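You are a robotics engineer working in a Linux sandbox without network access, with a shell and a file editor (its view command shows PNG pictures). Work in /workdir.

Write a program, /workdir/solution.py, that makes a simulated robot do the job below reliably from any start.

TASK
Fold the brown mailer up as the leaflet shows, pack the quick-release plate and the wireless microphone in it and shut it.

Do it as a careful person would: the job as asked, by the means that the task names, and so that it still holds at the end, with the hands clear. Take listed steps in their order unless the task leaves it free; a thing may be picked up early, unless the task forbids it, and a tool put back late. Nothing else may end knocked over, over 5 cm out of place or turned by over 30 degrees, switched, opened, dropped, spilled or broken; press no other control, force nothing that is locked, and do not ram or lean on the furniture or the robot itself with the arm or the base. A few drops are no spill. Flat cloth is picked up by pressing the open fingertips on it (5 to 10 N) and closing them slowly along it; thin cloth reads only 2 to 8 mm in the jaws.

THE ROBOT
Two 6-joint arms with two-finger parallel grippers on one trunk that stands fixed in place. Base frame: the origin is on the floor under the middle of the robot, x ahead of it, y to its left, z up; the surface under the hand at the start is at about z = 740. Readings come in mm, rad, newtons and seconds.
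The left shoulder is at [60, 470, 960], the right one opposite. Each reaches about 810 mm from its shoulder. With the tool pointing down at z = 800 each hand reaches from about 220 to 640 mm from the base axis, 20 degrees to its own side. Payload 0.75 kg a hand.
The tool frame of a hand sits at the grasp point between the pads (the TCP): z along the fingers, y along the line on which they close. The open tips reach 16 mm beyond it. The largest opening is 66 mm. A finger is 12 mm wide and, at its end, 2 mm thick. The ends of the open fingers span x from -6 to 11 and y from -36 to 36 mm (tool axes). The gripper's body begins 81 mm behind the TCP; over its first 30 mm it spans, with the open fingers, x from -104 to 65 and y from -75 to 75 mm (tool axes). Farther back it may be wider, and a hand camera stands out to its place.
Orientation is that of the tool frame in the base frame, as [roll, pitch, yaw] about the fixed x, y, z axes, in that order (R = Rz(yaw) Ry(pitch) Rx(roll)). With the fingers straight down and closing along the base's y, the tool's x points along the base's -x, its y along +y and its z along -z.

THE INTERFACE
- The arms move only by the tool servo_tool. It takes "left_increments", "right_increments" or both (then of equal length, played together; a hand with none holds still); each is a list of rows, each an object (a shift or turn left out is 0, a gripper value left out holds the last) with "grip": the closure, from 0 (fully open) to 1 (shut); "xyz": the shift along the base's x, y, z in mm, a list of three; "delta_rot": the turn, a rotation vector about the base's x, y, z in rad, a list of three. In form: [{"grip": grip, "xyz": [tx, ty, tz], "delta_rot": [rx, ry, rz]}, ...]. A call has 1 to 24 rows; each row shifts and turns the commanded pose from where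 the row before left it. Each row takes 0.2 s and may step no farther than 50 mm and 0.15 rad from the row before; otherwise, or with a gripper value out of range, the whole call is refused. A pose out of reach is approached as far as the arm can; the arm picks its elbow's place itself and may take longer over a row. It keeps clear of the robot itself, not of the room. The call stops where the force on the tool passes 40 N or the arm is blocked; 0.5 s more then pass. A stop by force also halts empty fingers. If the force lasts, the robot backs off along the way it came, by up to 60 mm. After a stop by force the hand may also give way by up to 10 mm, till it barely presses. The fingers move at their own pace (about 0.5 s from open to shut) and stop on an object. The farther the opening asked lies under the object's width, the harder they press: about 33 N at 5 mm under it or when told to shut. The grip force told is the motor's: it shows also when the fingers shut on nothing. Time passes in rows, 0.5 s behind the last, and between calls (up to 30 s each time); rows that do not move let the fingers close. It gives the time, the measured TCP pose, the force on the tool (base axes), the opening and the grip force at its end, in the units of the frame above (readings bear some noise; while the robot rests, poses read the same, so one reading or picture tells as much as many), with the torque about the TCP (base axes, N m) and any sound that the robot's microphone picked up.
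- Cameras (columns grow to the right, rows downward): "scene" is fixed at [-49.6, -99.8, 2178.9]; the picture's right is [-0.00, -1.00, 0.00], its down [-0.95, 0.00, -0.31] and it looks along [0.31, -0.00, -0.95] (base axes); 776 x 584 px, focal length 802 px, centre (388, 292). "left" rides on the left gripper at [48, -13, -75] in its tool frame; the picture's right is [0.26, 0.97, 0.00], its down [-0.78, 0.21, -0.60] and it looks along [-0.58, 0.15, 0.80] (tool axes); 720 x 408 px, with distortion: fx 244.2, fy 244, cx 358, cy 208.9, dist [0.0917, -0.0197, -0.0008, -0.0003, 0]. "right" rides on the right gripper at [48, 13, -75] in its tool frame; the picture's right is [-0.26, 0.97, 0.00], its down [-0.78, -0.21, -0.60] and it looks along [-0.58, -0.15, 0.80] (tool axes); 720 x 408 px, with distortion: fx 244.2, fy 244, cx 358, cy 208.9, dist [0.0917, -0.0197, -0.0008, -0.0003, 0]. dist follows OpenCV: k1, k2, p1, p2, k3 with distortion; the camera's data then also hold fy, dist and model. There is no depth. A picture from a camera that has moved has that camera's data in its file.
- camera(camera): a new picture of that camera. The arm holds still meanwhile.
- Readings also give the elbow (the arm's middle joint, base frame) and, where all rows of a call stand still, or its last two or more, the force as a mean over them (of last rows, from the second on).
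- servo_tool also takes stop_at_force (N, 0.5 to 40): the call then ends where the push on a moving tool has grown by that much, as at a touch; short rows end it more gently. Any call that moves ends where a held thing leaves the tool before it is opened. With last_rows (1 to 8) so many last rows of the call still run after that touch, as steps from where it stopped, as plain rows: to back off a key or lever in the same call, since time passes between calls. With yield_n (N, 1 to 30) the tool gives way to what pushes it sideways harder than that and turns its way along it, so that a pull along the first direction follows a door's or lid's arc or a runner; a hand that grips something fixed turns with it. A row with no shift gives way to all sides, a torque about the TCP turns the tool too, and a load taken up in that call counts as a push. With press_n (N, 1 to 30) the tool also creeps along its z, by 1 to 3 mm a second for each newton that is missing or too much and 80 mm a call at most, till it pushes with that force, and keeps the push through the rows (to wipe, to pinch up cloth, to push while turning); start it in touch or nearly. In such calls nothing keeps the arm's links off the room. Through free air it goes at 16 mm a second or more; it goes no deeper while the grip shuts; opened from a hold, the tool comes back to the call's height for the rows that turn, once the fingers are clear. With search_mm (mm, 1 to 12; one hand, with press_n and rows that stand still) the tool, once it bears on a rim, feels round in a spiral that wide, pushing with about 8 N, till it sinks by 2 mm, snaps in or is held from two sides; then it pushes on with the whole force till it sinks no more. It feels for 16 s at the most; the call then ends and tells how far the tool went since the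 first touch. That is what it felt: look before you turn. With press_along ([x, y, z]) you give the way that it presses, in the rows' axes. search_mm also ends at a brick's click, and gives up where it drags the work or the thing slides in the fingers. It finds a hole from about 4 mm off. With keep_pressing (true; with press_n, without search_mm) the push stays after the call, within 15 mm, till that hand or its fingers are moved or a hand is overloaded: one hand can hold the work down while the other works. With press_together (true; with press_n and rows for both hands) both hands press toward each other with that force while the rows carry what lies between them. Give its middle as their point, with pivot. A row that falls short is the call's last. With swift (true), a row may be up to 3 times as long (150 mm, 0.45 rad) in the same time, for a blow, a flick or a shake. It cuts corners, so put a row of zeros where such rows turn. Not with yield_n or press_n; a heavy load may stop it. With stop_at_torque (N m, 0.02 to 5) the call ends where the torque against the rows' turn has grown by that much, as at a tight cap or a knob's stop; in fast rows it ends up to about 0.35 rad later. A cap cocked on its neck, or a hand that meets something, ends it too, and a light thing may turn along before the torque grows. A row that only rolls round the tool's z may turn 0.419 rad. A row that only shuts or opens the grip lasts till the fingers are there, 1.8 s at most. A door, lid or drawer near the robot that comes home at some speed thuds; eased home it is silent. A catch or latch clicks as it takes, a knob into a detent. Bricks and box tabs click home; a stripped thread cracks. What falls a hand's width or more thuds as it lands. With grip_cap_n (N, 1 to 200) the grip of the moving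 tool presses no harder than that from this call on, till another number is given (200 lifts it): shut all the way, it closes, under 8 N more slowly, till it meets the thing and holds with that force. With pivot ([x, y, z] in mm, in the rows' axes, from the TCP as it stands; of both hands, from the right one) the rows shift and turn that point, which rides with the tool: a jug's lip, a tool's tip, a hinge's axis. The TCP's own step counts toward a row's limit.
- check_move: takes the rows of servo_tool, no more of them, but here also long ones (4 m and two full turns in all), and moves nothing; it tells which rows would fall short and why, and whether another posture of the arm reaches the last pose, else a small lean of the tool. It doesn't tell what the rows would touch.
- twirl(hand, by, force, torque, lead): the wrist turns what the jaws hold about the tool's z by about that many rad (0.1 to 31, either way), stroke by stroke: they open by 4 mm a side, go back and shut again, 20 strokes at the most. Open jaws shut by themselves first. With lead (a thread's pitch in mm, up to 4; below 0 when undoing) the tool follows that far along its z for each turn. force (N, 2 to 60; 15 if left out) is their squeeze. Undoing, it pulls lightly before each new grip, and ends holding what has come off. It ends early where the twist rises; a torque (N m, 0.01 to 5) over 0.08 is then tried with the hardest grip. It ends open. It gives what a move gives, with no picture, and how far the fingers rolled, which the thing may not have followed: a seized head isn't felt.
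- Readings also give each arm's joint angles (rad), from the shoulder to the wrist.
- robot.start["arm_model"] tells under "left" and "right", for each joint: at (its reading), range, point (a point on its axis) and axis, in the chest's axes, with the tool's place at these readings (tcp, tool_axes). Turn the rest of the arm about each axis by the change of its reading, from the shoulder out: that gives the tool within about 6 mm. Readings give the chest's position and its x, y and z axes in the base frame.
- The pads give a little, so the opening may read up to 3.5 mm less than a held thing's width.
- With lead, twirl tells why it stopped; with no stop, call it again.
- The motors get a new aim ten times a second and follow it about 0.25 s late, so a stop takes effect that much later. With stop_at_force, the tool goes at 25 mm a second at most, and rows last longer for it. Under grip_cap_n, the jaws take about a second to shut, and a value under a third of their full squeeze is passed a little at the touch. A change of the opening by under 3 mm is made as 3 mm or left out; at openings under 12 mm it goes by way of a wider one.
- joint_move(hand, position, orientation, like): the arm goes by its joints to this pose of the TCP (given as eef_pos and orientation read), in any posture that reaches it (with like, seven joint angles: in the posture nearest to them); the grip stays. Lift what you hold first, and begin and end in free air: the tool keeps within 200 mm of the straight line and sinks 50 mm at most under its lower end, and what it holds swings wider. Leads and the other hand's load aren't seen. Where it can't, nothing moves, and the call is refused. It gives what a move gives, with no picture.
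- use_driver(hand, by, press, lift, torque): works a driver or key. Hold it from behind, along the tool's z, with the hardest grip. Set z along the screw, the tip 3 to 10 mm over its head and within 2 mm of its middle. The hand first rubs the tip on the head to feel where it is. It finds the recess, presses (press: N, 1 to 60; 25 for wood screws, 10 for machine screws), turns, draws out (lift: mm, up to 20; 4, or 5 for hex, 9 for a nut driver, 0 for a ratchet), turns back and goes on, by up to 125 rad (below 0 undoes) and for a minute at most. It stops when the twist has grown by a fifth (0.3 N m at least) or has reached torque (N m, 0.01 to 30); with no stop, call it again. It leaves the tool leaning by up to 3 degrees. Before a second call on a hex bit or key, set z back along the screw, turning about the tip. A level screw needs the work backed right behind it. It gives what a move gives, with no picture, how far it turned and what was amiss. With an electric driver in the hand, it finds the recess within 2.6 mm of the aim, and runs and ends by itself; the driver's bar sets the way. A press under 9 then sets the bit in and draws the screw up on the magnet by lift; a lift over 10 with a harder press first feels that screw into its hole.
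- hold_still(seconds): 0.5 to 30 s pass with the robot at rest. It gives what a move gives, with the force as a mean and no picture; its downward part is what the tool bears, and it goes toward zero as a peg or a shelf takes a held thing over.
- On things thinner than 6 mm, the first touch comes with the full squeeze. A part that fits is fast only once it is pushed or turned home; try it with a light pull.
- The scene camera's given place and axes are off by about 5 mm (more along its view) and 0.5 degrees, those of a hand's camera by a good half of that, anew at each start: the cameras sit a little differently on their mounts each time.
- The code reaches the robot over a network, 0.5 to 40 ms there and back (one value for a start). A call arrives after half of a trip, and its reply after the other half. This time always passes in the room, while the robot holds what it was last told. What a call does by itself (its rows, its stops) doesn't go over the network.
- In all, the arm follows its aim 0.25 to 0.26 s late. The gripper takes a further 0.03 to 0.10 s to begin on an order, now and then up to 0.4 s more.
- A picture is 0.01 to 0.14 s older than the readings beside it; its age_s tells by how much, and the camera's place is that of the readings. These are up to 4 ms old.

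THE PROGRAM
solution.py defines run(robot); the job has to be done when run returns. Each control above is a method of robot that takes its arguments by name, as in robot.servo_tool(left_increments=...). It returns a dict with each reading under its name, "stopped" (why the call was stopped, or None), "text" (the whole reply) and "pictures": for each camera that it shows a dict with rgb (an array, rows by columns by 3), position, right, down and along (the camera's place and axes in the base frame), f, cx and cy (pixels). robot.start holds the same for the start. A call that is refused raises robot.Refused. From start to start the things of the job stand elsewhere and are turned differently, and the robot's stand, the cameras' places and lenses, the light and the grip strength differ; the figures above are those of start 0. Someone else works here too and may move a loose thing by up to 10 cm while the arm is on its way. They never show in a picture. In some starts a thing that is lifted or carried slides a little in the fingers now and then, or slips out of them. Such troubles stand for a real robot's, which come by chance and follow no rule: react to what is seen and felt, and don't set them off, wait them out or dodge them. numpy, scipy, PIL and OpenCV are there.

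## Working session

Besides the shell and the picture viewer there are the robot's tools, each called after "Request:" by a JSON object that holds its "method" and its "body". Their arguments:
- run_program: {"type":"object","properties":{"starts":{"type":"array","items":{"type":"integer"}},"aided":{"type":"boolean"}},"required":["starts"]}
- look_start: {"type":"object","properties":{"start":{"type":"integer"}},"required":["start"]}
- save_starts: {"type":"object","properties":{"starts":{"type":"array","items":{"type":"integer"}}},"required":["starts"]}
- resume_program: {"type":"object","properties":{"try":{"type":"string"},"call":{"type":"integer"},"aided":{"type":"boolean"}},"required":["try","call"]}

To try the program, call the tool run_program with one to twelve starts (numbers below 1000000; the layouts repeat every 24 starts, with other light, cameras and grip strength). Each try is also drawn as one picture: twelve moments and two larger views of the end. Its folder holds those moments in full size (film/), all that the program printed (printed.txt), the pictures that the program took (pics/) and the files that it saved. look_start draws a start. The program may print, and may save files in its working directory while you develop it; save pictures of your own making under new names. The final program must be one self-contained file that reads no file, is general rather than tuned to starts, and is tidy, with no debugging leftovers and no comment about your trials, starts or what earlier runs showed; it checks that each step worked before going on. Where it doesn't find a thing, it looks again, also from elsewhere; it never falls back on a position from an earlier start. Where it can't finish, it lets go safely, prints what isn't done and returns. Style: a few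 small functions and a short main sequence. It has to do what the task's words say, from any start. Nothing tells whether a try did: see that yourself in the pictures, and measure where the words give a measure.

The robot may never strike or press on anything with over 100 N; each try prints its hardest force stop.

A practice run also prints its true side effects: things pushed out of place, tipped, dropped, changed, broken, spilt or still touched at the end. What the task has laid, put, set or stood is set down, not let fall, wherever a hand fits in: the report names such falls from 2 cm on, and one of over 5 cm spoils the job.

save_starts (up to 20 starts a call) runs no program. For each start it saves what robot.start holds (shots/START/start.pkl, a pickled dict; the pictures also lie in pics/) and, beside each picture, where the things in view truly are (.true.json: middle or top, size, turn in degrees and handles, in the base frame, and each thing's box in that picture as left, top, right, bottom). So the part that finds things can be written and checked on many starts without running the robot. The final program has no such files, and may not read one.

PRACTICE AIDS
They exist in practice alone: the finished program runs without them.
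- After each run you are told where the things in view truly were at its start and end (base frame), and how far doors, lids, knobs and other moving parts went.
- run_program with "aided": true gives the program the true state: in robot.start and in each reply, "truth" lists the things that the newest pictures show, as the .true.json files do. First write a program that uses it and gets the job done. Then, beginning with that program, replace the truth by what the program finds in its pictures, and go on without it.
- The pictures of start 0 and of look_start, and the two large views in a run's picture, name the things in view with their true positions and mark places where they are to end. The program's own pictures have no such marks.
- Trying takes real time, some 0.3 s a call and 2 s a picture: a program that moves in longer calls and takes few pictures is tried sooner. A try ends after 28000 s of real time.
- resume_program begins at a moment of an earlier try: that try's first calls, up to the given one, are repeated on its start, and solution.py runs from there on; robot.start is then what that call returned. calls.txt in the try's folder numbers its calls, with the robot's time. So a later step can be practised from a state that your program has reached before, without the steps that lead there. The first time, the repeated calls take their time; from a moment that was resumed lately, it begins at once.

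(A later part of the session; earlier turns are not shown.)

```bash
cd /workdir && sed -n 1,380p src/e_steps.py
```

```text
# ---------------------------------------------------------------- looking about

SURVEY = [(1.0, 0.1, 1.7, 0.0, 1.8, -0.4), (0.3, 0.0, 1.6, -0.3, 1.5, -1.6), (0.6, 0.3, 1.6, -0.5, 1.1, -0.8),
          (0.5, -0.3, 1.9, 0.4, 1.6, 0.1), (0.8, 0.0, 1.8, -0.3, 1.7, 0.6), (0.2, 0.5, 1.2, 0.4, 1.2, 1.6)]
CLOSE_UPS = [(0.9, 0.7, 1.2, -0.1, 1.4, -0.7), (1.2, 0.8, 1.4, -1.6, 1.1, -1.9), (0.8, 0.3, 2.0, 0.7, 0.3, 0.3),
             (0.4, -0.5, 2.4, 1.3, 0.4, 0.1), (0.2, 0.4, 2.3, 2.0, 1.6, -0.3), (0.1, 0.2, 2.5, 1.9, 1.3, 0.8),
             (1.1, 0.8, 1.0, 0.1, 1.1, 2.4), (0.6, 1.0, 0.8, 0.9, 1.3, 1.9)]
LOOKS = [(0.4, 0.0, 2.1, 1.0, 1.0, -0.6), (0.6, 0.5, 1.1, 0.3, 1.7, -1.3)]
STANDBY = (0.4, 0.0, 2.2, 0.0, 1.0, 0.4)


def tour(rig, postures):
    """Pictures from each hand in each of the postures, and one from the fixed camera."""
    views = []
    for hand in HANDS:
        for q in postures:
            rig.swing(hand, np.array(q))
            views.append(View(rig, hand))
        rig.swing(hand, np.array(STANDBY))
    return views + [View(rig, "scene")]


def survey(rig, box, items):
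    """Finds the blank, calibrates the robot on it and finds the items."""
    rig.rest()
    views = []
    for postures in (SURVEY, LOOKS):
        views += tour(rig, postures)
        _, box.pose[:] = next(places(views, box, 12, 1))
        if len(calibrate(rig, views, box)) >= 6:
            locate(views, items["left"], [])
            locate(views, items["right"], [items["left"].pose])
            return
    raise Snag("the flat mailer is not to be seen")


def look(rig, box, angles, shapes=({},)):
    """Brings the model of the mailer up to date, its other folds as in the shape that fits best.

    Returns by how much the folds fall short of the angles expected.
    """
    views, pose, folds = [], box.pose.copy(), box.folds
    for postures in (LOOKS, SURVEY):
        views += tour(rig, postures)
        findings = []
        for shape in shapes:
            box.pose[:], box.folds = pose, {**folds, **angles, **shape}
            if track(views, box, angles) > 0.25:
                findings.append((support(views, box), box.pose.copy(), box.folds))
        if findings:
            _, box.pose[:], box.folds = max(findings, key=lambda finding: finding[0])
            return max((angle - box.folds[name] for name, angle in angles.items()), default=0)
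    raise Snag("the mailer is not to be seen")


def attempt(rig, action, *arguments):
    """Runs an action and backs off if it snags. Tells whether it ran to its end."""
    try:
        action(rig, *arguments)
    except Snag as snag:
        print("Backing off:", snag)
        rig.withdraw()
        return False
    return True


def fold(rig, box, action, angles):
    """Repeats an action until a look shows the folds at their angles."""
    for _ in range(3):
        attempt(rig, action, box)
        if look(rig, box, angles) < 10:
            return
    raise Snag("the card does not stay folded")


# ---------------------------------------------------------------- sliding the blank

UPRIGHT = tool_axes(-Z, -X)
SPOTS = {work: np.array([x, 0, -np.pi / 2]) for work, x in (("back", 320), ("front", 432), ("packing", 400))}
TURNING_SPOT = np.array([390, 30])
FOLDING_X, SHUTTING_X = 395, 378


def other(hand):
    return HANDS[hand == "left"]


def leaning(inward, nod=0):
    return turn(Y, inward) @ turn(X, nod) @ UPRIGHT


def backed(aim, distance):
    return aim._replace(tip=aim.tip - distance * aim.axes[:, 2])


def placed(pose, point):
    return pose[:2] + rotation(pose[2] * Z)[:2, :2] @ point


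def drag(rig, box, goal):
    """Presses a fingertip of each hand on the flat card, and slides and turns the mailer in one stroke."""
    spin = wrap(goal[2] - box.pose[2])

    def fingers(z, shifted, turned):
        middle = blend(placed(box.pose, spot), placed(goal, spot), shifted)
        return box.paths(HANDS, Aim((130, 0, z), leaning(6)), pose=(*middle, spin * (turned - 0.5) - np.pi / 2))

    def awkwardness(spot):
        stance = np.array([*placed(box.pose, spot), -spin / 2 - np.pi / 2])
        tips = np.array([(*placed(stance, point), TABLE) for point in product((-142, -118, 118, 142), (-12, 12))])
        return np.linalg.norm(stance[:2] - (350, 0)) + 500 * np.any(np.abs(box.first_hits(1e4 * Z, tips)[1]) > 8)
    spot = min(product(range(-80, 81, 10), range(-30, -20 if box.folds["back"] > 20 else 90, 10)), key=awkwardness)
    way = [fingers(3, *progress) for progress in [(0, 0)] + [(1.08, t) for t in np.linspace(0, 1.1, 5)]]
    rig.enter({hand: fingers(70, 0, 0)[hand] + way[-1][hand] for hand in HANDS})
    rig.touch({hand: fingers(25, 0, 0)[hand] + way[0][hand] for hand in HANDS})
    paths = {hand: [way[0][hand][0]._replace(push=-10 * Z)] for hand in HANDS}
    for hand, (a, b) in product(HANDS, zip(way, way[1:])):
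        shift = b[hand][0].place - a[hand][0].place
        push = 5.5 * shift / max(10, np.linalg.norm(shift)) - 10 * Z
        paths[hand] += [a[hand][0]._replace(push=push), b[hand][0]._replace(push=push)]
    rig.move({hand: paths[hand] + way[-1][hand] + fingers(70, 1.08, 1.1)[hand] for hand in HANDS}, step=9)
    rig.rest()
    box.pose[:] = goal


def square(rig, box, goal, slack=1, slide=drag):
    """Slides the mailer into place. A large turn is made in parts, on a spot with room for it."""
    for _ in range(12):
        spin = wrap(goal[2] - box.pose[2])
        if np.all(np.abs([*(box.pose - goal)[:2], spin]) < slack * np.array([7, 6, 0.035])):
            return
        yaw = box.pose[2] + spin / (1 + abs(spin) // 0.87)
        attempt(rig, slide, box, goal if abs(spin) < 0.87 else np.r_[placed(np.r_[TURNING_SPOT, yaw], (0, -55)), yaw])
        look(rig, box, {})
    raise Snag("the mailer does not slide into place")


def line_up(rig, box):
    """Lays the blank straight before the robot and calibrates the arms on it in their working postures."""
    square(rig, box, SPOTS["back"])
    calibrate(rig, tour(rig, LOOKS + CLOSE_UPS), box)


# ---------------------------------------------------------------- walls and ears

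WALLS = {"front": -1, "back": 1}


def both_sides(name, angle):
    return {f"{hand} {name}": angle for hand in HANDS}


def pry(rig, box, hinge, edge, v, height):
    """Squeezes two opposite flat flaps by their edges and bends them up, keeping the fingertips level, to a height."""
    def at(u, z, lean=2):
        return Aim((u, v, z), leaning(lean))

    def arc(angle, wider=0, higher=0):
        radius = edge - hinge - np.interp(angle, (10, 40), (8, 10)) + wider
        return at(hinge + radius * cos(angle), 1.5 + radius * sin(angle) + higher, 2 + 0.4 * angle)
    rig.enter(box.paths(HANDS, at(edge + 25, 90), arc(60)))
    rig.touch(box.paths(HANDS, at(edge + 12, 25), at(edge + 10, 0)))
    rig.move(box.paths(HANDS, at(edge + 10, -1), at(edge - 4, -0.5)), step=4)
    rig.move(box.paths(HANDS, *map(arc, np.linspace(6, 32, 5))), step=8)
    trim = 0
    for angle in range(38, 61, 2):
        aims = {hand: arc(angle, higher=trim * SIDE[hand]) for hand in HANDS}
        rig.move({hand: box.paths(hand, aim)[hand] for hand, aim in aims.items()})
        left, right = (aim.tip[2] + rig.offset(hand)[2] for hand, aim in aims.items())
        if left + right > 2 * height:
            break
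        trim += 0.3 * (right - left)
    rig.move(box.paths(HANDS, arc(34, 2), arc(15, 10), at(edge + 24, 15), at(edge + 35, 100)), step=8)
    rig.rest()


def pry_ears(rig, box, wall):
    pry(rig, box, 95, 151.5, 88 * WALLS[wall], 42)


def pry_inner_walls(rig, box):
    pry(rig, box, 168, 228, 0, 44.5)


def on_ear(wall, wall_angle, ear_angle, up, along):
    """A point on the right ear of a wall, and the directions up the wall, along the ear and out of its face."""
    side = WALLS[wall]
    upward, inward = cos(wall_angle) * side * Y + sin(wall_angle) * Z, cos(wall_angle) * Z - sin(wall_angle) * side * Y
    lengthwise, face = cos(ear_angle) * X + sin(ear_angle) * inward, sin(ear_angle) * X - cos(ear_angle) * inward
    return np.array([95, 61.5 * side, 1.5]) + up * upward + along * lengthwise, upward, lengthwise, face


def bend_ears(rig, box, wall):
    """Slips a finger under each lifted ear of a wall, pinches the ears and bends them up."""
    def pinch(angle, gap=0):
        tip, _, lengthwise, face = on_ear(wall, 0, angle, 24, 34)
        return Aim(tip, tool_axes(-lengthwise, -face), gap)
    around = pinch(43, 50)
    before = around._replace(tip=around.tip + (25, 0, 3))
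    rig.enter(box.paths(HANDS, backed(before, 60), around, pinch(90)))
    rig.move(box.paths(HANDS, before, around), step=8)
    rig.pinch(box.paths(HANDS, pinch(43)))
    rig.move(box.paths(HANDS, *map(pinch, (56, 72, 90, 90, 70, 52)), pinch(46, 30), backed(pinch(46, 30), 70)))
    rig.rest()


def roll_wall(rig, box, wall):
    """Pinches both raised ears, rolls their wall far enough over for it to stay up and draws the mailer home by them."""
    def pinch(angle, ear, press=0, gap=0):
        tip, upward, lengthwise, face = on_ear(wall, angle, ear, 26, 20)
        slant = np.interp(angle, (22, 60), (22, 30))
        return Aim(tip, tool_axes(-cos(slant) * lengthwise - sin(slant) * upward, -WALLS[wall] * face), gap, 0, -press * Z)
    first = pinch(22, 42)
    near, around = (first._replace(tip=on_ear(wall, 0, ear, 26, 20)[0], gap=34) for ear in (48, 52))
    bend = [pinch(angle, ear, 3) for angle, ear in ((35, 34), (48, 24), (60, 15), (75, 7.5), (90, 0), (105, -5), (120, -10), (130, -14), (140, -17))]
    back = [pinch(angle, ear, 2) for angle, ear in ((125, -12), (110, -6), (95, 0), (80, 0), (68, 0))]
    rig.enter(box.paths(HANDS, backed(near, 90), first, *bend))
    rig.move(box.paths(HANDS, backed(near, 45), around))
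    rig.pinch(box.paths(HANDS, first))
    rig.move(box.paths(HANDS, *bend))
    rig.move(box.paths(HANDS, *back))
    box.pose[0] = min(box.pose[0], FOLDING_X)
    rig.move(box.paths(HANDS, pinch(68, 0, 1), pinch(68, 0, gap=30), backed(pinch(68, 0, gap=30), 70)))
    rig.rest()


def raise_wall(rig, box, wall):
    """Bends up the ears of a wall to serve as handles, and raises the wall by them."""
    ears = partial(both_sides, wall + " ear")
    stages = ((33, roll_wall, {wall: 65, **ears(0)}), (11, bend_ears, ears(43)), (-90, pry_ears, ears(22)))
    for slack in (1, 2, 2, 2) * 2:
        square(rig, box, SPOTS[wall], slack)
        action, angles = next(stage for least, *stage in stages if min(box.folds[ear] for ear in ears(0)) > least)
        attempt(rig, action, box, wall)
        look(rig, box, angles)
        if box.folds[wall] > 45:
            return
    raise Snag("the wall does not stay up")


def on_floor(u, z, press=0):
    return Aim((u, 0, z), turn(Y, 18) @ tool_axes(-Z, Y), JAWS, 0, -press * Z)


def hold_floor(rig, box, hand, u):
    rig.enter(box.paths(hand, on_floor(u, 110), on_floor(u, 3)))
    rig.move(box.paths(hand, on_floor(u, 20), on_floor(u, 3), on_floor(u, 3, 18)), step=16)


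def free_floor(rig, box, hand, u):
    rig.move(box.paths(hand, on_floor(u, 3), on_floor(u, 130)), step=25)
    rig.rest(hand)


def fold_ears(rig, box, hand):
    """Pushes the two ears of one side in, well past square, while the other hand holds the floor down."""
    def at(wall, angle, push=0, along=44, up=28, off=8):
        tip, _, _, face = on_ear(wall, box.folds[wall], angle, up, along)
        heading = -20 if wall == "back" else np.interp(angle, (20, 110, 150), (-6, 0, 12))
        behind = cos(heading) * X + sin(heading) * Y + 1.1 * Z
        return Aim(tip + off * face, tool_axes(-behind, np.cross(Z, behind)), 0, 0, -push * face)
    hold_floor(rig, box, other(hand), -8)
    rig.enter(box.paths(hand, at("front", 0, along=90, up=70, off=20), *(at(wall, angle) for wall in WALLS for angle in (0, 170))))
    approaches = {"front": [at("front", 0, along=70, up=40, off=27)],
                  "back": [at("back", 0, along=100, up=50, off=-40), at("back", 0, along=82, up=35, off=27)]}
    for wall, approach in approaches.items():
        rig.move(box.paths(hand, *approach, at(wall, 0, off=27)), step=25)
        rig.move(box.paths(hand, *(at(wall, angle, 2.5, up=np.interp(angle, (90, 150), (28, 10))) for angle in range(10, 171, 20))))
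        rig.move(box.paths(hand, *(at(wall, angle, up=10) for angle in (145, 120, 100, 80)),
                           at(wall, 76, up=14, off=20), at(wall, 72, off=45)), step=16)
    rig.move(box.paths(hand, at("back", 70, off=60), at("back", 70, up=90, off=120)), step=25)
    rig.rest(hand)
    free_floor(rig, box, other(hand), -8)


# ---------------------------------------------------------------- side walls

TURNING_DOWN = (67, 45, 0, 36, 7, 260), (68, 32, 0, 34, 4), (69, 21, 0, 33, 2)


def on_side(u, z, lean, gap=0, push=0, way=270, v=-3):
    """The inner fingertip at the right side wall, pushing along a direction in the plane of u and z."""
    axes = leaning(lean, np.interp(lean, (0, 12, 25, 45), (26, 23, 8, 0)))
    return Aim((u, v, z), axes, gap, 1, push * (cos(way) * X + sin(way) * Z))


def on_rim(z, gap=0, press=0, lean=-3, u=95):
    return Aim((u, -6, z), leaning(lean, 26), gap, 0, -press * Z)


def on_crest(z, press=0):
    """The shut fingertips with their blunt edge across the rolled wall."""
    return Aim((95, -3, z), turn(Z, 20) @ turn(X, 26) @ tool_axes(-Z, Y), 0, 0, -press * Z)


def under(outer, inner, along, push=0, off=3):
    """The fingertips under the inner wall of a side with these folds, so far along from the top strip."""
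    slope = outer + inner
    u = 98.2 + 69.8 * cos(outer) + along * cos(slope) + off * sin(slope)
    z = 1.5 + 69.8 * sin(outer) + along * sin(slope) - off * cos(slope)
    return on_side(u, z, 45, 0, push, slope + 90, -6)


def raise_side(rig, box, hand):
    """Gets a fingertip under the lifted inner wall and pushes the whole side upright."""
    up = [(0, 35, 46, 1, 8), (10, 48, 42, 3, 4), (25, 50, 38, 3), (45, 50, 36, 3), (65, 52, 34, 3), (80, 54, 33, 4), (90, 55, 32, 6)]
    rig.enter(box.paths(hand, under(0, 40, 110, off=30), under(0, 27, 60, off=20), under(*up[-1]), on_side(67, 45, 0), on_rim(15), on_crest(68)))
    rig.move(box.paths(hand, under(0, 17, 80, off=11), under(0, 17, 61, off=12), under(0, 17, 50, off=9.5)), step=16)
    rig.move(box.paths(hand, *starmap(under, up)), step=8)


def on_ears(u, z, gap, press=0):
    axes = tool_axes(-cos(24) * X - sin(24) * Z, -Y)
    return Aim(np.array([u, 1 + gap / 16, z]) - axes @ [10, 0, -21], axes, gap, 0, -press * Z)


def clamp_ears(rig, box, hand):
    """Presses the ears of one side down with the open jaws, which stands the front and back walls up."""
    rig.enter(box.paths(hand, on_ears(130, 120, JAWS), on_ears(100, 66, JAWS), on_ears(96, 52, 0)))
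    rig.move(box.paths(hand, on_ears(100, 80, JAWS), on_ears(100, 66, JAWS), on_ears(100, 65, JAWS, 8)))
    rig.move(box.paths(hand, on_ears(98, 59, 40, 11), on_ears(96, 52, 14, 14), on_ears(96, 51, 8, 14)), squeeze=5.3)


def free_ears(rig, box, hand):
    rig.move(box.paths(hand, on_ears(96, 56, 8), on_ears(100, 85, 8), on_ears(130, 130, 8)), step=16)
    rig.rest(hand)


def roll_over(rig, box, hand):
    """Sets the finger close to the top strip, so that both of its creases give, and rolls the inner wall over."""
    def go(*stages, aim=on_side, **pace):
        rig.move(box.paths(hand, *starmap(aim, stages)), **pace)
    go((75, 40, 33), (55, 30, 33), (35, 24, 33), (35, 24, 9), aim=under)
    go((47, 24, 9), (60, 26, 9, 2), (75, 29, 9, 3), (90, 33, 9, 4), aim=under, step=6)
    go((95, 78, 15, 0, 4, 205), (96, 78, 15, 44, 4, 205), step=6, squeeze=4)
    go((90, 76, 15, 44, 15, 215), (85, 72, 12, 44, 22, 226), step=2.5)
    go((80, 68, 8, 44, 18, 232), (72, 58, 4, 40, 11, 245), *TURNING_DOWN, step=5)


def roll_again(rig, box, hand):
    """Sweeps a rolled side that has sprung open upright with the outer finger, and turns it down with the inner one."""
    def behind(outer, lean, gap=JAWS, push=0, off=2):
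        tip, inward = (98.2 + 48 * cos(outer) + off, -3, 48 * sin(outer)), cos(outer) * Z - sin(outer) * X
        return Aim(tip, leaning(lean, 27 - lean / 2.5), gap, -1, push * inward)
    outer = min(box.folds[hand + " outer"], 85)
    way = [behind(outer, 50, off=12), behind(outer, 50), behind(90, 35, push=5), behind(90, 20, 50, 5), behind(90, 5, 40)]
    way += starmap(on_side, TURNING_DOWN)
    rig.enter(box.paths(hand, behind(outer, 50, off=55), *way, on_rim(15), on_crest(68)))
    rig.move(box.paths(hand, *way), step=6)


def close_side(rig, box, hand):
    """Pinches the rolled wall shut, in several bites if its tabs drag on the floor."""
    for z in (20, 15, 15, 15):
        rig.move(box.paths(hand, on_side(80, z, 0, 21), on_rim(z, 10), *[on_rim(z)] * 3), step=5, squeeze=4)
        if 6 < rig.width(hand) < 14:
            return
    raise Snag("the side has not rolled over")


def clicked(rig):
    return rig.heard.count("click") >= 2


def seat_tabs(rig, box, hand):
    """Draws the tabs of the rolled wall into their slots, and presses on its top unless both have clicked."""
    def go(*aims, **pace):
        rig.move(box.paths(hand, *aims), **pace)
    for cap in (8, 14):
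        close_side(rig, box, hand)
        go(on_rim(19, 0, 8), *(on_rim(z, 0, 12) for z in (18, 17, 14, 11)), cap=cap)
        go(*[on_rim(14, 0, 10, 0)] * 3, cap=200)
        if clicked(rig):
            break
    go(on_rim(14, lean=0), on_rim(14, 33, lean=0), on_rim(88, 33, lean=0), step=20, squeeze=8)
    if not clicked(rig):
        go(on_crest(88), on_crest(69), on_crest(68, 24), on_crest(68, 24), on_crest(69), on_crest(88), step=5)
```

```bash
cd /workdir && sed -n 380,720p src/e_steps.py; cat src/f_main.py
```

```text
def straddle(rig, box, hands):
    rig.enter(box.paths(hands, on_rim(110, 33, lean=0), on_rim(14, lean=0), on_crest(68)))
    rig.move(box.paths(hands, on_rim(16, 33, lean=0)), step=16)


def hold_sides(rig, box, hands):
    straddle(rig, box, hands)
    rig.pinch(box.paths(hands, on_rim(16, lean=0)))


def free_sides(rig, box, hands):
    rig.move(box.paths(hands, on_rim(14, lean=0), on_rim(14, 33, lean=0), on_rim(100, 33, lean=0)), step=20, squeeze=8)
    rig.rest()


def slide_box(rig, box, goal):
    """Slides the box by its locked sides."""
    hold_sides(rig, box, HANDS)
    for box.pose[:] in np.linspace(box.pose, goal, 5)[1:]:
        rig.move(box.paths(HANDS, on_rim(16, lean=0)))
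    free_sides(rig, box, HANDS)


def seat_again(rig, box, hand):
    straddle(rig, box, hand)
    seat_tabs(rig, box, hand)
    rig.rest(hand)


def roll_first_side(rig, box, hand):
    """Rolls up a side while the other hand holds the floor, and then the ears across the box."""
    helper, fresh = other(hand), not box.folds[hand + " top"]
    if fresh:
        hold_floor(rig, box, helper, 15)
        raise_side(rig, box, hand)
        free_floor(rig, box, helper, 15)
    clamp_ears(rig, box, helper)
    (roll_over if fresh else roll_again)(rig, box, hand)
    seat_tabs(rig, box, hand)
    free_ears(rig, box, helper)
    rig.rest(hand)


def roll_second_side(rig, box, hand):
    """Rolls up a side while the other hand holds the box by the locked one."""
    helper, fresh = other(hand), not box.folds[hand + " top"]
    hold_sides(rig, box, helper)
    rig.move(box.paths(helper, on_rim(14, 0, 10, 0)))
    if fresh:
        raise_side(rig, box, hand)
        box.pose[1] += rig.offset(helper)[1]
    (roll_over if fresh else roll_again)(rig, box, hand)
    seat_tabs(rig, box, hand)
    free_sides(rig, box, helper)


def lock_side(rig, box, hand):
    """Rolls up one side until it stands, and its tabs have clicked or go no farther however often they are pressed."""
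    shapes = [{hand + " outer": outer, hand + " top": top, hand + " inner": inner}
              for outer, top, inner in ((90, 80, 100), (50, 42, 63), (45, 0, 40), (0, 0, 17))]
    shapes[0].update({"front": 89, "back": 88, hand + " front ear": 90, hand + " back ear": 90})
    roll = roll_second_side if box.folds[other(hand) + " top"] else roll_first_side
    rig.heard, stood = "", 0
    for _ in range(6):
        attempt(rig, seat_again if stood else roll, box, hand)
        stands = look(rig, box, {hand + " outer": 90}, shapes[:1] if clicked(rig) else shapes) < 15
        stood = stands * (stood + 1)
        if stood >= (1 if clicked(rig) else 3):
            return
    raise Snag("the side does not lock")


# ---------------------------------------------------------------- the items

def over(z, lean, gap, u=0):
    """A grasp across an item's width, with the hand's camera toward its v."""
    return Aim((u, -4, z), leaning(*lean) @ turn(Z, 180), gap)


def parking_spot(hand):
    return np.array([400, 430 * SIDE[hand], SIDE[hand] - np.pi / 2])


def draw_near(rig, hand, item):
    """Presses the fingertips on an item and slides it toward the parking spot."""
    def at(v, z, press=0):
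        return Aim((0, v, z), leaning(0, 42 + v / 4), 16, 0, -press * (Z - Y * v / 180))
    x, y, _ = item.pose - parking_spot(hand)
    paths = item.paths(hand, at(-80, 80), at(0, 40), at(0, 20), at(0, 20, 8), at(-90, 20, 8), at(-90, 24), at(-90, 80),
                       pose=(*item.pose[:2], np.arctan2(-x, y)))
    rig.enter(paths)
    rig.move(paths, step=8)
    rig.rest(hand)


def grasp_lean(rig, hand, item):
    """Turns the item's frame the way that suits the wrist and returns the least lean, if any, that brings it within reach."""
    def reach(lean):
        pose = item.paths(hand, over(5, lean, JAWS))[hand][0]
        return np.linalg.norm(pose.place - WRIST * pose.axes[:, 2] - rig.arms[hand].points[1])
    easiest = SIDE[hand] * 1.83 - np.pi / 2
    item.pose[2] = easiest + wrap(item.pose[2] - easiest, np.pi)
    leans = [lean for lean in product(range(-15, 16, 3), range(-32, 41, 6)) if reach(lean) < 580]
    return min(leans, key=lambda lean: 3 * abs(lean[0]) + abs(lean[1] - 4), default=None)


def hemmed_in(box, item):
    """Whether the walls or the lid leave the hand no room over the item."""
    x, y, z = (box.points() - [*item.pose[:2], TABLE + 3]).T
    return np.any(np.hypot(x, y) < np.minimum(1.3 * z, 135))


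def confirm(views, item, doubt, least):
    fit(views, item, doubt, doubt / 80)
    if agreement(views[-1], item) < least:
        item.misses.append(item.pose.copy())
        raise Snag(item.name + " is not where it should be")


def peer(rig, hand, item, lean):
    """Looks at an item from both sides and from close by, and leaves the open hand over it."""
    above, close, grasp = item.paths(hand, *(over(z, lean, JAWS) for z in (105, 60, 5)))[hand]
    aside = 45 * unit(np.cross(Z, grasp.place - rig.arms[hand].points[1]))
    spots = [above._replace(place=above.place + aside), above._replace(place=above.place - aside), close]
    rig.enter({hand: spots + [grasp]})
    views = []
    for spot in spots:
        rig.move({hand: [spot]}, step=30)
        views.append(View(rig, hand))
    confirm(views, item, 8, 0.62)


def holds(rig, hand):
    return rig.reply[hand + "_finger_force"] > 4 and 41 < rig.width(hand) < 54


def carry(rig, hand, paths, step):
    rig.move(paths, step)
    if not holds(rig, hand):
        raise Snag("the item is not in the fingers")


def pick_up(rig, box, hand, item):
    """Takes an item just off the table and turns it, well clear of the box. Returns the lean of the grasp."""
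    lean = grasp_lean(rig, hand, item)
    if lean is None or hemmed_in(box, item):
        draw_near(rig, hand, item)
        raise Snag(item.name + " lay where it could not be grasped")
    peer(rig, hand, item, lean)
    rig.move(item.paths(hand, over(45, lean, JAWS), over(5, lean, JAWS)), step=16)
    if rig.offset(hand)[2] > 6:
        raise Snag("a finger has landed on " + item.name)
    carry(rig, hand, item.paths(hand, *(over(z, lean, 33) for z in (5, 5, 5, 19))), 12)
    (x, y, yaw), lean = parking_spot(hand), (0, lean[1])
    for item.pose[:] in ((x, 0.75 * y, item.pose[2]), (x, 0.75 * y, yaw)):
        carry(rig, hand, item.paths(hand, over(19, lean, 33)), 20)
    return lean


def set_down(rig, hand, item, lean):
    item.pose[:] = parking_spot(hand)
    carry(rig, hand, item.paths(hand, *(over(z, lean, 33) for z in (19, 5, 5))), 16)
    rig.move(item.paths(hand, *(over(z, lean, JAWS) for z in (5, 5, 70))))
    rig.rest(hand)


def park(rig, box, hand, item):
    set_down(rig, hand, item, pick_up(rig, box, hand, item))


def lay_in(rig, box, hand, item):
    """Carries an item over the wall and lets go of it on the floor of the box, on the hand's side."""
    def at(*stages, gap=33):
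        return box.paths(hand, *(over(z, lean, gap, u) for u, z in stages))
    if np.linalg.norm((item.pose - parking_spot(hand))[:2]) > 60:
        park(rig, box, hand, item)
    lean = pick_up(rig, box, hand, item)
    try:
        carry(rig, hand, at((240, 19), (190, 95), (34, 95)), 30)
        carry(rig, hand, at((34, 30), (34, 8), (34, 8)), 12)
        if rig.offset(hand)[2] > 8:
            raise Snag(item.name + " catches on the box")
    except Snag:
        if holds(rig, hand):
            carry(rig, hand, at((abs(rig.arms[hand].goal.place[1] - box.pose[1]), 95), (190, 95), (240, 19)), 30)
            set_down(rig, hand, item, lean)
        raise
    rig.move(at((34, 8), (34, 8), (34, 90), gap=rig.width(hand) + 6), step=20)
    item.pose[:] = *placed(box.pose, (-34 * SIDE[hand], 0)), box.pose[2]


def pack(rig, box, hand, item):
    """Lays an item in the box, unless it has slipped into it already, and sees that it lies there."""
    aside, above = over(130, (0, 4), JAWS, 200), over(100, (0, 4), JAWS, 34)
    if np.all(np.abs((item.pose - box.pose)[:2]) < (55, 85)):
        rig.enter(box.paths(hand, aside, above))
    else:
        square(rig, box, SPOTS["packing"], 4.5, slide_box)
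        lay_in(rig, box, hand, item)
    rig.move(box.paths(hand, above, above))
    view = View(rig, hand)
    rig.move(box.paths(hand, aside), step=25)
    rig.rest(hand)
    confirm([view], item, 5, 0.5)


def shift_item(rig, box, action, items, hand):
    """Parks or packs the hand's item. Whenever it gets away, looks for it anywhere but where it was missed twice."""
    item = items[hand]
    for _ in range(8):
        if attempt(rig, action, box, hand, item):
            return
        missed = [a for a, b in combinations(item.misses, 2) if np.linalg.norm((a - b)[:2]) < 30]
        locate(tour(rig, SURVEY), item, [items[other(hand)].pose, *missed])
        if action is pack:
            look(rig, box, {})
    raise Snag(item.name + " keeps getting away")


# ---------------------------------------------------------------- the lid

def upward(angle):
    """The direction along a lid that leans this far forward from upright."""
    return cos(angle) * Z - sin(angle) * Y


def on_lid(box, u, along, forward=0):
    """A point on the lid, were it tipped forward by so much more, and the lid's lean from upright."""
    back = box.folds["back"]
    lean = back + box.folds["lid"] - 90 + forward
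    return np.array([u, 61.5 + 63 * cos(back), 1.5 + 63 * sin(back)]) + along * upward(lean), lean


def bend_flaps(rig, box, hands, pinch, start, angle, rest):
    """Pinches flaps that stand at `start`, bends them to `angle` and lets them go at `rest`."""
    start *= start > 12
    bend = [pinch(a, 0, 4) for a in np.linspace(start, angle, 8)[1:]]
    rig.enter(box.paths(hands, backed(pinch(start, 30), 90), pinch(start), *bend))
    rig.move(box.paths(hands, pinch(start, 30)), step=16)
    rig.pinch(box.paths(hands, pinch(start)))
    rig.move(box.paths(hands, *bend))
    rig.move(box.paths(hands, *map(pinch, np.linspace(angle, rest + 5, 4)[1:]), pinch(rest, 24), backed(pinch(rest, 24), 70)))
    rig.rest(hands)


def fold_tuck(rig, box):
    """Pinches the tuck flap from the side and bends it forward past square."""
    def pinch(angle, gap=0, press=0):
        hinge, lean = on_lid(box, 35, 119.8, press)
        along = upward(lean + angle)
        return Aim(hinge + 22 * along, tool_axes(-cos(62) * along - sin(62) * X, -upward(lean + angle + 90)), gap, 0, -press * Z)
    bend_flaps(rig, box, "right", pinch, box.folds["tuck"], 112, 54)


def fold_wings(rig, box):
    """Pinches the lid's wings and bends them forward."""
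    def pinch(angle, gap=0, _=0):
        hinge, lean = on_lid(box, 87.2, 78)
        along, face = cos(angle) * X + sin(angle) * upward(lean + 90), cos(angle) * upward(lean + 90) - sin(angle) * X
        return Aim(hinge + 14 * along, tool_axes(-along, face), gap)
    hands = [hand for hand in HANDS if box.folds[hand + " wing"] < 33]
    bend_flaps(rig, box, hands, pinch, min(box.folds[hand + " wing"] for hand in HANDS), 88, 45)


def lower_lid(rig, box):
    """Straddles the lid's edges, pushes the wings in and leads them into the box, drawing the box nearer meanwhile."""
    def astride(lid, u, ahead, gap, slant, down=0, fore=0):
        front = upward(lid + 90)
        tip = np.array([87.2 + u, 62, 64.5]) + 85 * upward(lid) + ahead * front
        return Aim(tip, tool_axes(sin(slant) * front - cos(slant) * X, cos(slant) * front + sin(slant) * X), gap, 1, fore * front - down * upward(lid))

    def go(*stages, **pace):
        rig.move(box.paths(HANDS, *(astride(*stage) for stage in stages)), **pace)
    rig.enter(box.paths(HANDS, astride(0, 110, 50, 38, 0), astride(0, -8, 29, 33, 12), astride(60, -7, 28, 33, 22)))
    go((0, 75, 14, 38, 5), (0, 36, 16, 38, 8), step=20)
    go((0, 24, 22, 38, 8), (0, 12, 28, 36, 10), (0, 0, 30, 35, 10), (0, -8, 29, 33, 12, 3), step=6, squeeze=4)
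    go((10, -8, 29, 33, 14, 7, 3), (25, -8, 29, 33, 17, 6, 4), step=6)
    start = box.pose[0]
    for part, stage in ((0.3, (40, -8, 29, 33, 20, 2, 4)), (0.6, (50, -8, 29, 33, 20, 1, 4)), (1, (60, -7, 28, 33, 22, 0, 4))):
        box.pose[0] = blend(start, SHUTTING_X, part)
        go(stage, step=6)
    go((60, 5, 27, 33, 24, 0, 4), step=4)
    go((60, 30, 22, 33, 24), (50, 70, 10, 33, 24))
    rig.rest()
    box.pose[0] -= 10


def lead_tuck(rig, box):
    """With the left hand behind the box, leads the tuck flap in behind the front wall."""
    def stop(off, u=0, push=0):
        return Aim((u, 69 + off, 38 + u / 2), turn(Y, 52) @ tool_axes(-Z, X) @ turn(Y, -20), 36, 0, -push * Y)

    def on_tuck(lid, tuck, push=0, down=0, off=0, along=36):
        tip = np.array([0, 62, 64.5]) + 119.8 * upward(lid) + along * upward(lid + tuck) + (2 + off) * upward(lid + tuck - 90)
        return Aim(tip, turn(X, 40) @ tool_axes(-Z, Y), 42, -1, push * upward(lid + tuck + 90) + down * upward(lid + tuck))

    def both(left, right):
        return {**box.paths("left", *left), **box.paths("right", *right)}
    lid, tuck = box.folds["lid"], box.folds["tuck"]
    rig.enter(both([stop(25, 130), stop(0)], [on_tuck(lid, tuck, off=50), on_tuck(lid, tuck), on_tuck(60, 112)]))
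    rig.move(both([stop(15), stop(0)], [on_tuck(lid, tuck, off=20), on_tuck(lid, tuck, off=8)]), step=16)
    rig.move(both([stop(0, push=push) for push in (0, 0, 1, 2)],
                  [on_tuck(lid, tuck), on_tuck(44, 75, 2), on_tuck(50, 95, 4), on_tuck(56, 112, 5, 1)]), step=5)
    rig.move(both([stop(0, push=2)] * 3, [on_tuck(62, 112, 5, 3), on_tuck(69, 109, 5, 5, along=34), on_tuck(73, 105, 3, 6, along=30)]), step=4)
    rig.move(both([stop(0), stop(25)], [backed(on_tuck(73, 105, along=30), distance) for distance in (12, 60)]), step=8)
    rig.move(both([stop(25, 130)], [on_top(60, off=30)]), step=20)
    rig.rest("left")


def on_top(lid, press=0, off=0):
    return Aim(np.array([0, 62, 66 + off]) + 98 * upward(lid), turn(X, 30) @ tool_axes(-Z, Y), 0, 0, -press * Z)


def press_lid(rig, box):
    """Leads the tuck flap in, unless it is in already, and presses the lid home."""
    if box.folds["lid"] < 65 or box.folds["tuck"] < 80:
        lead_tuck(rig, box)
    else:
        rig.enter(box.paths("right", on_top(60, off=30), on_top(90)))
    rig.move(box.paths("right", on_top(68), on_top(80, 10), on_top(90, 14), on_top(91, 18)), step=5)
    rig.move(box.paths("right", on_top(90), on_top(90, off=80)), step=10)
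    rig.rest("right")


def shut_lid(rig, box):
    """Only the tuck flap inside the box keeps the lid level, so a level lid is a shut one."""
    for _ in range(3):
        attempt(rig, press_lid, box)
        if look(rig, box, {"lid": 91}, ({"tuck": 88}, {"lid": 35, "tuck": 53})) < 5:
            return
    raise Snag("the lid does not stay shut")


# ---------------------------------------------------------------- the job

def steps(items):
    """The job as rows of what is to be done, the function that does it and its further arguments."""
    return [("find the things", survey, items),
            *((f"set {items[hand].name} aside", shift_item, park, items, hand) for hand in HANDS),
            ("lay the blank straight", line_up),
            *((f"raise the {wall} wall", raise_wall, wall) for wall in ("back", "front")),
            *((f"fold in the {hand} ears", fold, partial(fold_ears, hand=hand), {f"{hand} {wall} ear": 85 for wall in WALLS})
              for hand in ("right", "left")),
            ("lift the inner walls", fold, pry_inner_walls, both_sides("inner", 15)),
            *((f"roll up and lock the {hand} side", lock_side, hand) for hand in ("right", "left")),
            *((f"pack {items[hand].name}", shift_item, pack, items, hand) for hand in HANDS),
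            ("fold the tuck flap", fold, fold_tuck, {"tuck": 53}),
            ("fold the lid's wings", fold, fold_wings, both_sides("wing", 42)),
            ("lead the wings into the box", fold, lower_lid, {"lid": 34, **both_sides("wing", 86)}),
            ("shut the lid", shut_lid)]


def run(robot):
    rig, (box, items) = Rig(robot), make_things()
    todo = steps(items)
    try:
        while todo:
            _, step, *arguments = todo[0]
            step(rig, box, *arguments)
            todo.pop(0)
    except (Snag, robot.Refused) as trouble:
        rig.withdraw()
        print(f"Stopped: {trouble}. Not done: {'; '.join(row[0] for row in todo)}.")
    else:
        print("The mailer is folded, packed and shut.")
```

Request:
{"method": "run_program", "body": {"starts": [207,208,209,210,211,212,213,214,215,216,217,218]}}

```text
start 207: the program ran to its end; ended at 1059 s after 647 calls; force stops 0; side effects: none; picture: runs/086_start207/film.png
truly, at the start (base frame, mm): brown mailer middle [337.0, 22.0, 741.0], turned 162.0 degrees; quick-release plate middle [407.0, 220.0, 748.0], turned -65.0 degrees; brown mailer inside top [335.0, 18.0, 743.0], turned 162.0 degrees; wireless microphone middle [481.0, -379.0, 749.0], turned -29.0 degrees; brown mailer left lid wing middle [384.0, -189.0, 741.0], turned to 0.0 degrees (shut 90.0, open 0.0); brown mailer front wall middle [366.0, 110.0, 741.0], turned to 0.0 degrees (shut 90.0, open 0.0); brown mailer right front ear middle [249.0, 147.0, 741.0], turned to -0.0 degrees (shut 90.0, open 0.0); brown mailer lid middle [279.0, -154.0, 741.0], turned to -0.0 degrees (shut 90.0, open 0.0); brown mailer left back ear middle [425.0, -103.0, 741.0], turned to 0.0 degrees (shut 90.0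, open 0.0); brown mailer tuck flap middle [252.0, -237.0, 741.0], turned to -0.0 degrees (shut 90.0, open 0.0); brown mailer back wall middle [308.0, -67.0, 741.0], turned to -0.0 degrees (shut 90.0, open 0.0); brown mailer right outer wall middle [213.0, 62.0, 741.0], turned to 0.0 degrees (shut 90.0, open 0.0); brown mailer right wall top middle [180.0, 73.0, 741.0], turned to 0.0 degrees (shut 90.0, open 0.0); brown mailer left front ear middle [482.0, 71.0, 741.0], turned to -0.0 degrees (shut 90.0, open 0.0); brown mailer left outer wall middle [460.0, -19.0, 741.0], turned to 0.0 degrees (shut 90.0, open 0.0); brown mailer left wall top middle [493.0, -29.0, 741.0], turned to 0.0 degrees (shut 90.0, open 0.0)
truly, at the end (base frame, mm): brown mailer right wall top middle [363.0, -100.0, 805.0], turned to 80.6 degrees (shut 90.0, open 0.0); brown mailer right outer wall middle [363.0, -103.0, 773.0], turned to 89.6 degrees (shut 90.0, open 0.0); brown mailer left wall top middle [359.0, 90.0, 805.0], turned to 80.3 degrees (shut 90.0, open 0.0); brown mailer right inner wall middle [363.0, -96.0, 775.0], turned to 98.7 degrees (shut 90.0, open 0.0); brown mailer left outer wall middle [359.0, 93.0, 773.0], turned to 89.6 degrees (shut 90.0, open 0.0); brown mailer right lid wing middle [363.0, -92.0, 779.0], turned to 89.1 degrees (shut 90.0, open 0.0); brown mailer left inner wall middle [359.0, 86.0, 775.0], turned to 99.0 degrees (shut 90.0, open 0.0); brown mailer left lid wing middle [360.0, 82.0, 779.0], turned to 89.1 degrees (shut 90.0, open 0.0); brown mailer lid middle [362.0, -5.0, 802.0], turned to 91.2 degrees (shut 90.0, open 0.0); brown mailer front wall middle [299.0, -6.0, 773.0], turned to 89.2 degrees (shut 90.0, open 0.0); brown mailer back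 wall middle [422.0, -4.0, 773.0], turned to 91.0 degrees (shut 90.0, open 0.0); leaflet middle [717.0, -389.0, 873.0], turned -89.0 degrees
truly, parts that move: brown mailer left lid wing turns from 90 (shut) to 0 (open) degrees: 0 at the start, -0.7 to 104.8 on the way, 89.1 at the end; brown mailer front wall turns from 90 (shut) to 0 (open) degrees: 0 at the start, -0.1 to 139.4 on the way, 89.2 at the end; brown mailer right front ear turns from 90 (shut) to 0 (open) degrees: -0 at the start, -16.7 to 169 on the way, 89.5 at the end; brown mailer lid turns from 90 (shut) to 0 (open) degrees: -0 at the start, -2.2 to 91.2 on the way, 91.2 at the end; brown mailer left back ear turns from 90 (shut) to 0 (open) degrees: 0 at the start, -17.3 to 165.7 on the way, 89.5 at the end; brown mailer tuck flap turns from 90 (shut) to 0 (open) degrees: -0 at the start, -0 to 119.7 on the way, 88.3 at the end; brown mailer back wall turns from 90 (shut) to 0 (open) degrees: -0 at the start, -0 to 138.9 on the way, 91 at the end; brown mailer right outer wall turns from 90 (shut) to 0 (open) degrees: 0 at the start, -0.4 to 96.9 on the way, 89.6 at the end
The mailer is folded, packed and shut.

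start 208: the program ran to its end; ended at 947 s after 569 calls; force stops 0; side effects: none; picture: runs/086_start208/film.png
truly, at the start (base frame, mm): brown mailer middle [349.0, 15.0, 741.0], turned -63.0 degrees; quick-release plate middle [568.0, 307.0, 748.0], turned -68.0 degrees; brown mailer inside top [353.0, 17.0, 743.0], turned -63.0 degrees; wireless microphone middle [546.0, -235.0, 749.0], turned -74.0 degrees; brown mailer right front ear middle [322.0, -135.0, 741.0], turned to -0.0 degrees (shut 90.0, open 0.0); brown mailer left back ear middle [376.0, 166.0, 741.0], turned to 0.0 degrees (shut 90.0, open 0.0); brown mailer left lid wing middle [465.0, 197.0, 741.0], turned to 0.0 degrees (shut 90.0, open 0.0); brown mailer right outer wall middle [407.0, -101.0, 741.0], turned to 0.0 degrees (shut 90.0, open 0.0); brown mailer right wall top middle [423.0, -132.0, 741.0], turned to 0.0 degrees (shut 90.0, open 0.0); brown mailer right inner wall middle [438.0, -163.0, 741.0], turned to 0.0 degrees (shut 90.0, open 0.0); brown mailer front wall middle [266.0, -26.0, 741.0], turned to 0.0 degrees (shut 90.0, open 0.0); brown mailer left wall top middle [275.0, 163.0, 741.0], turned to 0.0 degrees (shut 90.0, open 0.0); brown mailer left inner wall middle [260.0, 193.0, 741.0], turned to 0.0 degrees (shut 90.0, open 0.0); brown mailer left outer wall middle [291.0, 131.0, 741.0], turned to 0.0 degrees (shut 90.0, open 0.0); brown mailer lid middle [514.0, 98.0, 741.0], turned to -0.0 degrees (shut 90.0, open 0.0); brown mailer back wall middle [432.0, 57.0, 741.0], turned to -0.0 degrees (shut 90.0, open 0.0)
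truly, at the end (base frame, mm): brown mailer left wall top middle [357.0, 96.0, 805.0], turned to 80.5 degrees (shut 90.0, open 0.0); brown mailer right wall top middle [361.0, -94.0, 805.0], turned to 81.6 degrees (shut 90.0, open 0.0); brown mailer left outer wall middle [357.0, 99.0, 773.0], turned to 89.6 degrees (shut 90.0, open 0.0); brown mailer right outer wall middle [361.0, -98.0, 773.0], turned to 89.6 degrees (shut 90.0, open 0.0); brown mailer left inner wall middle [357.0, 92.0, 775.0], turned to 98.8 degrees (shut 90.0, open 0.0); brown mailer left lid wing middle [358.0, 88.0, 779.0], turned to 89.1 degrees (shut 90.0, open 0.0); brown mailer right inner wall middle [361.0, -91.0, 774.0], turned to 97.7 degrees (shut 90.0, open 0.0); brown mailer right lid wing middle [361.0, -87.0, 779.0], turned to 89.1 degrees (shut 90.0, open 0.0); brown mailer lid middle [360.0, 1.0, 802.0], turned to 91.5 degrees (shut 90.0, open 0.0); brown mailer tuck flap middle [300.0, 0.0, 772.0], turned to 88.1 degrees (shut 90.0, open 0.0); brown mailer front wall middle [297.0, 0.0, 773.0], turned to 89.3 degrees (shut 90.0, open 0.0); brown mailer back wall middle [420.0, 2.0, 773.0], turned to 90.7 degrees (shut 90.0, open 0.0)
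truly, parts that move: brown mailer right front ear turns from 90 (shut) to 0 (open) degrees: -0 at the start, -16.8 to 168.1 on the way, 89.5 at the end; brown mailer left back ear turns from 90 (shut) to 0 (open) degrees: 0 at the start, -16.7 to 165.5 on the way, 89.6 at the end; brown mailer left lid wing turns from 90 (shut) to 0 (open) degrees: 0 at the start, -0.1 to 105.5 on the way, 89.1 at the end; brown mailer right outer wall turns from 90 (shut) to 0 (open) degrees: 0 at the start, -0.1 to 96.6 on the way, 89.6 at the end; brown mailer right wall top turns from 90 (shut) to 0 (open) degrees: 0 at the start, 0 to 98.8 on the way, 81.6 at the end; brown mailer right inner wall turns from 90 (shut) to 0 (open) degrees: 0 at the start, 0 to 108.8 on the way, 97.7 at the end; brown mailer front wall turns from 90 (shut) to 0 (open) degrees: 0 at the start, -1.1 to 138.8 on the way, 89.3 at the end; brown mailer left wall top turns from 90 (shut) to 0 (open) degrees: 0 at the start, 0 to 98.2 on the way, 80.5 at the end
The mailer is folded, packed and shut.

start 209: the program ran to its end; ended at 990 s after 620 calls; force stops 0; side effects: none; picture: runs/086_start209/film.png
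truly, at the start (base frame, mm): brown mailer middle [365.0, -16.0, 741.0], turned -59.0 degrees; quick-release plate middle [634.0, 241.0, 748.0], turned -171.0 degrees; brown mailer inside top [368.0, -13.0, 743.0], turned -59.0 degrees; wireless microphone middle [284.0, -228.0, 749.0], turned -3.0 degrees; brown mailer left wall top middle [279.0, 126.0, 741.0], turned to 0.0 degrees (shut 90.0, open 0.0); brown mailer left outer wall middle [297.0, 96.0, 741.0], turned to 0.0 degrees (shut 90.0, open 0.0); brown mailer left inner wall middle [262.0, 155.0, 741.0], turned to 0.0 degrees (shut 90.0, open 0.0); brown mailer left back ear middle [380.0, 137.0, 741.0], turned to 0.0 degrees (shut 90.0, open 0.0); brown mailer right front ear middle [349.0, -168.0, 741.0], turned to -0.0 degrees (shut 90.0, open 0.0); brown mailer front wall middle [285.0, -63.0, 741.0], turned to 0.0 degrees (shut 90.0, open 0.0); brown mailer left front ear middle [223.0, 42.0, 741.0], turned to -0.0 degrees (shut 90.0, open 0.0); brown mailer left lid wing middle [466.0, 175.0, 741.0], turned to 0.0 degrees (shut 90.0, open 0.0); brown mailer right outer wall middle [432.0, -127.0, 741.0], turned to 0.0 degrees (shut 90.0, open 0.0); brown mailer right wall top middle [450.0, -157.0, 741.0], turned to 0.0 degrees (shut 90.0, open 0.0); brown mailer back wall middle [444.0, 33.0, 741.0], turned to -0.0 degrees (shut 90.0, open 0.0); brown mailer right inner wall middle [468.0, -186.0, 741.0], turned to 0.0 degrees (shut 90.0, open 0.0)
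truly, at the end (base frame, mm): brown mailer middle [361.0, -2.0, 741.0], turned -91.0 degrees; brown mailer right wall top middle [359.0, -97.0, 805.0], turned to 81.3 degrees (shut 90.0, open 0.0); brown mailer right outer wall middle [359.0, -101.0, 773.0], turned to 89.6 degrees (shut 90.0, open 0.0); brown mailer left wall top middle [363.0, 93.0, 805.0], turned to 80.5 degrees (shut 90.0, open 0.0); brown mailer right inner wall middle [359.0, -94.0, 775.0], turned to 98.0 degrees (shut 90.0, open 0.0); brown mailer left outer wall middle [363.0, 96.0, 773.0], turned to 89.6 degrees (shut 90.0, open 0.0); brown mailer right lid wing middle [360.0, -90.0, 779.0], turned to 89.1 degrees (shut 90.0, open 0.0); brown mailer left inner wall middle [363.0, 89.0, 775.0], turned to 98.8 degrees (shut 90.0, open 0.0); brown mailer left lid wing middle [364.0, 85.0, 779.0], turned to 89.1 degrees (shut 90.0, open 0.0); brown mailer lid middle [362.0, -2.0, 802.0], turned to 91.5 degrees (shut 90.0, open 0.0); brown mailer front wall middle [299.0, -1.0, 773.0], turned to 89.3 degrees (shut 90.0, open 0.0); brown mailer tuck flap middle [302.0, -1.0, 772.0], turned to 88.1 degrees (shut 90.0, open 0.0); brown mailer back wall middle [422.0, -3.0, 773.0], turned to 90.7 degrees (shut 90.0, open 0.0); leaflet middle [750.0, -277.0, 873.0], turned -80.0 degrees
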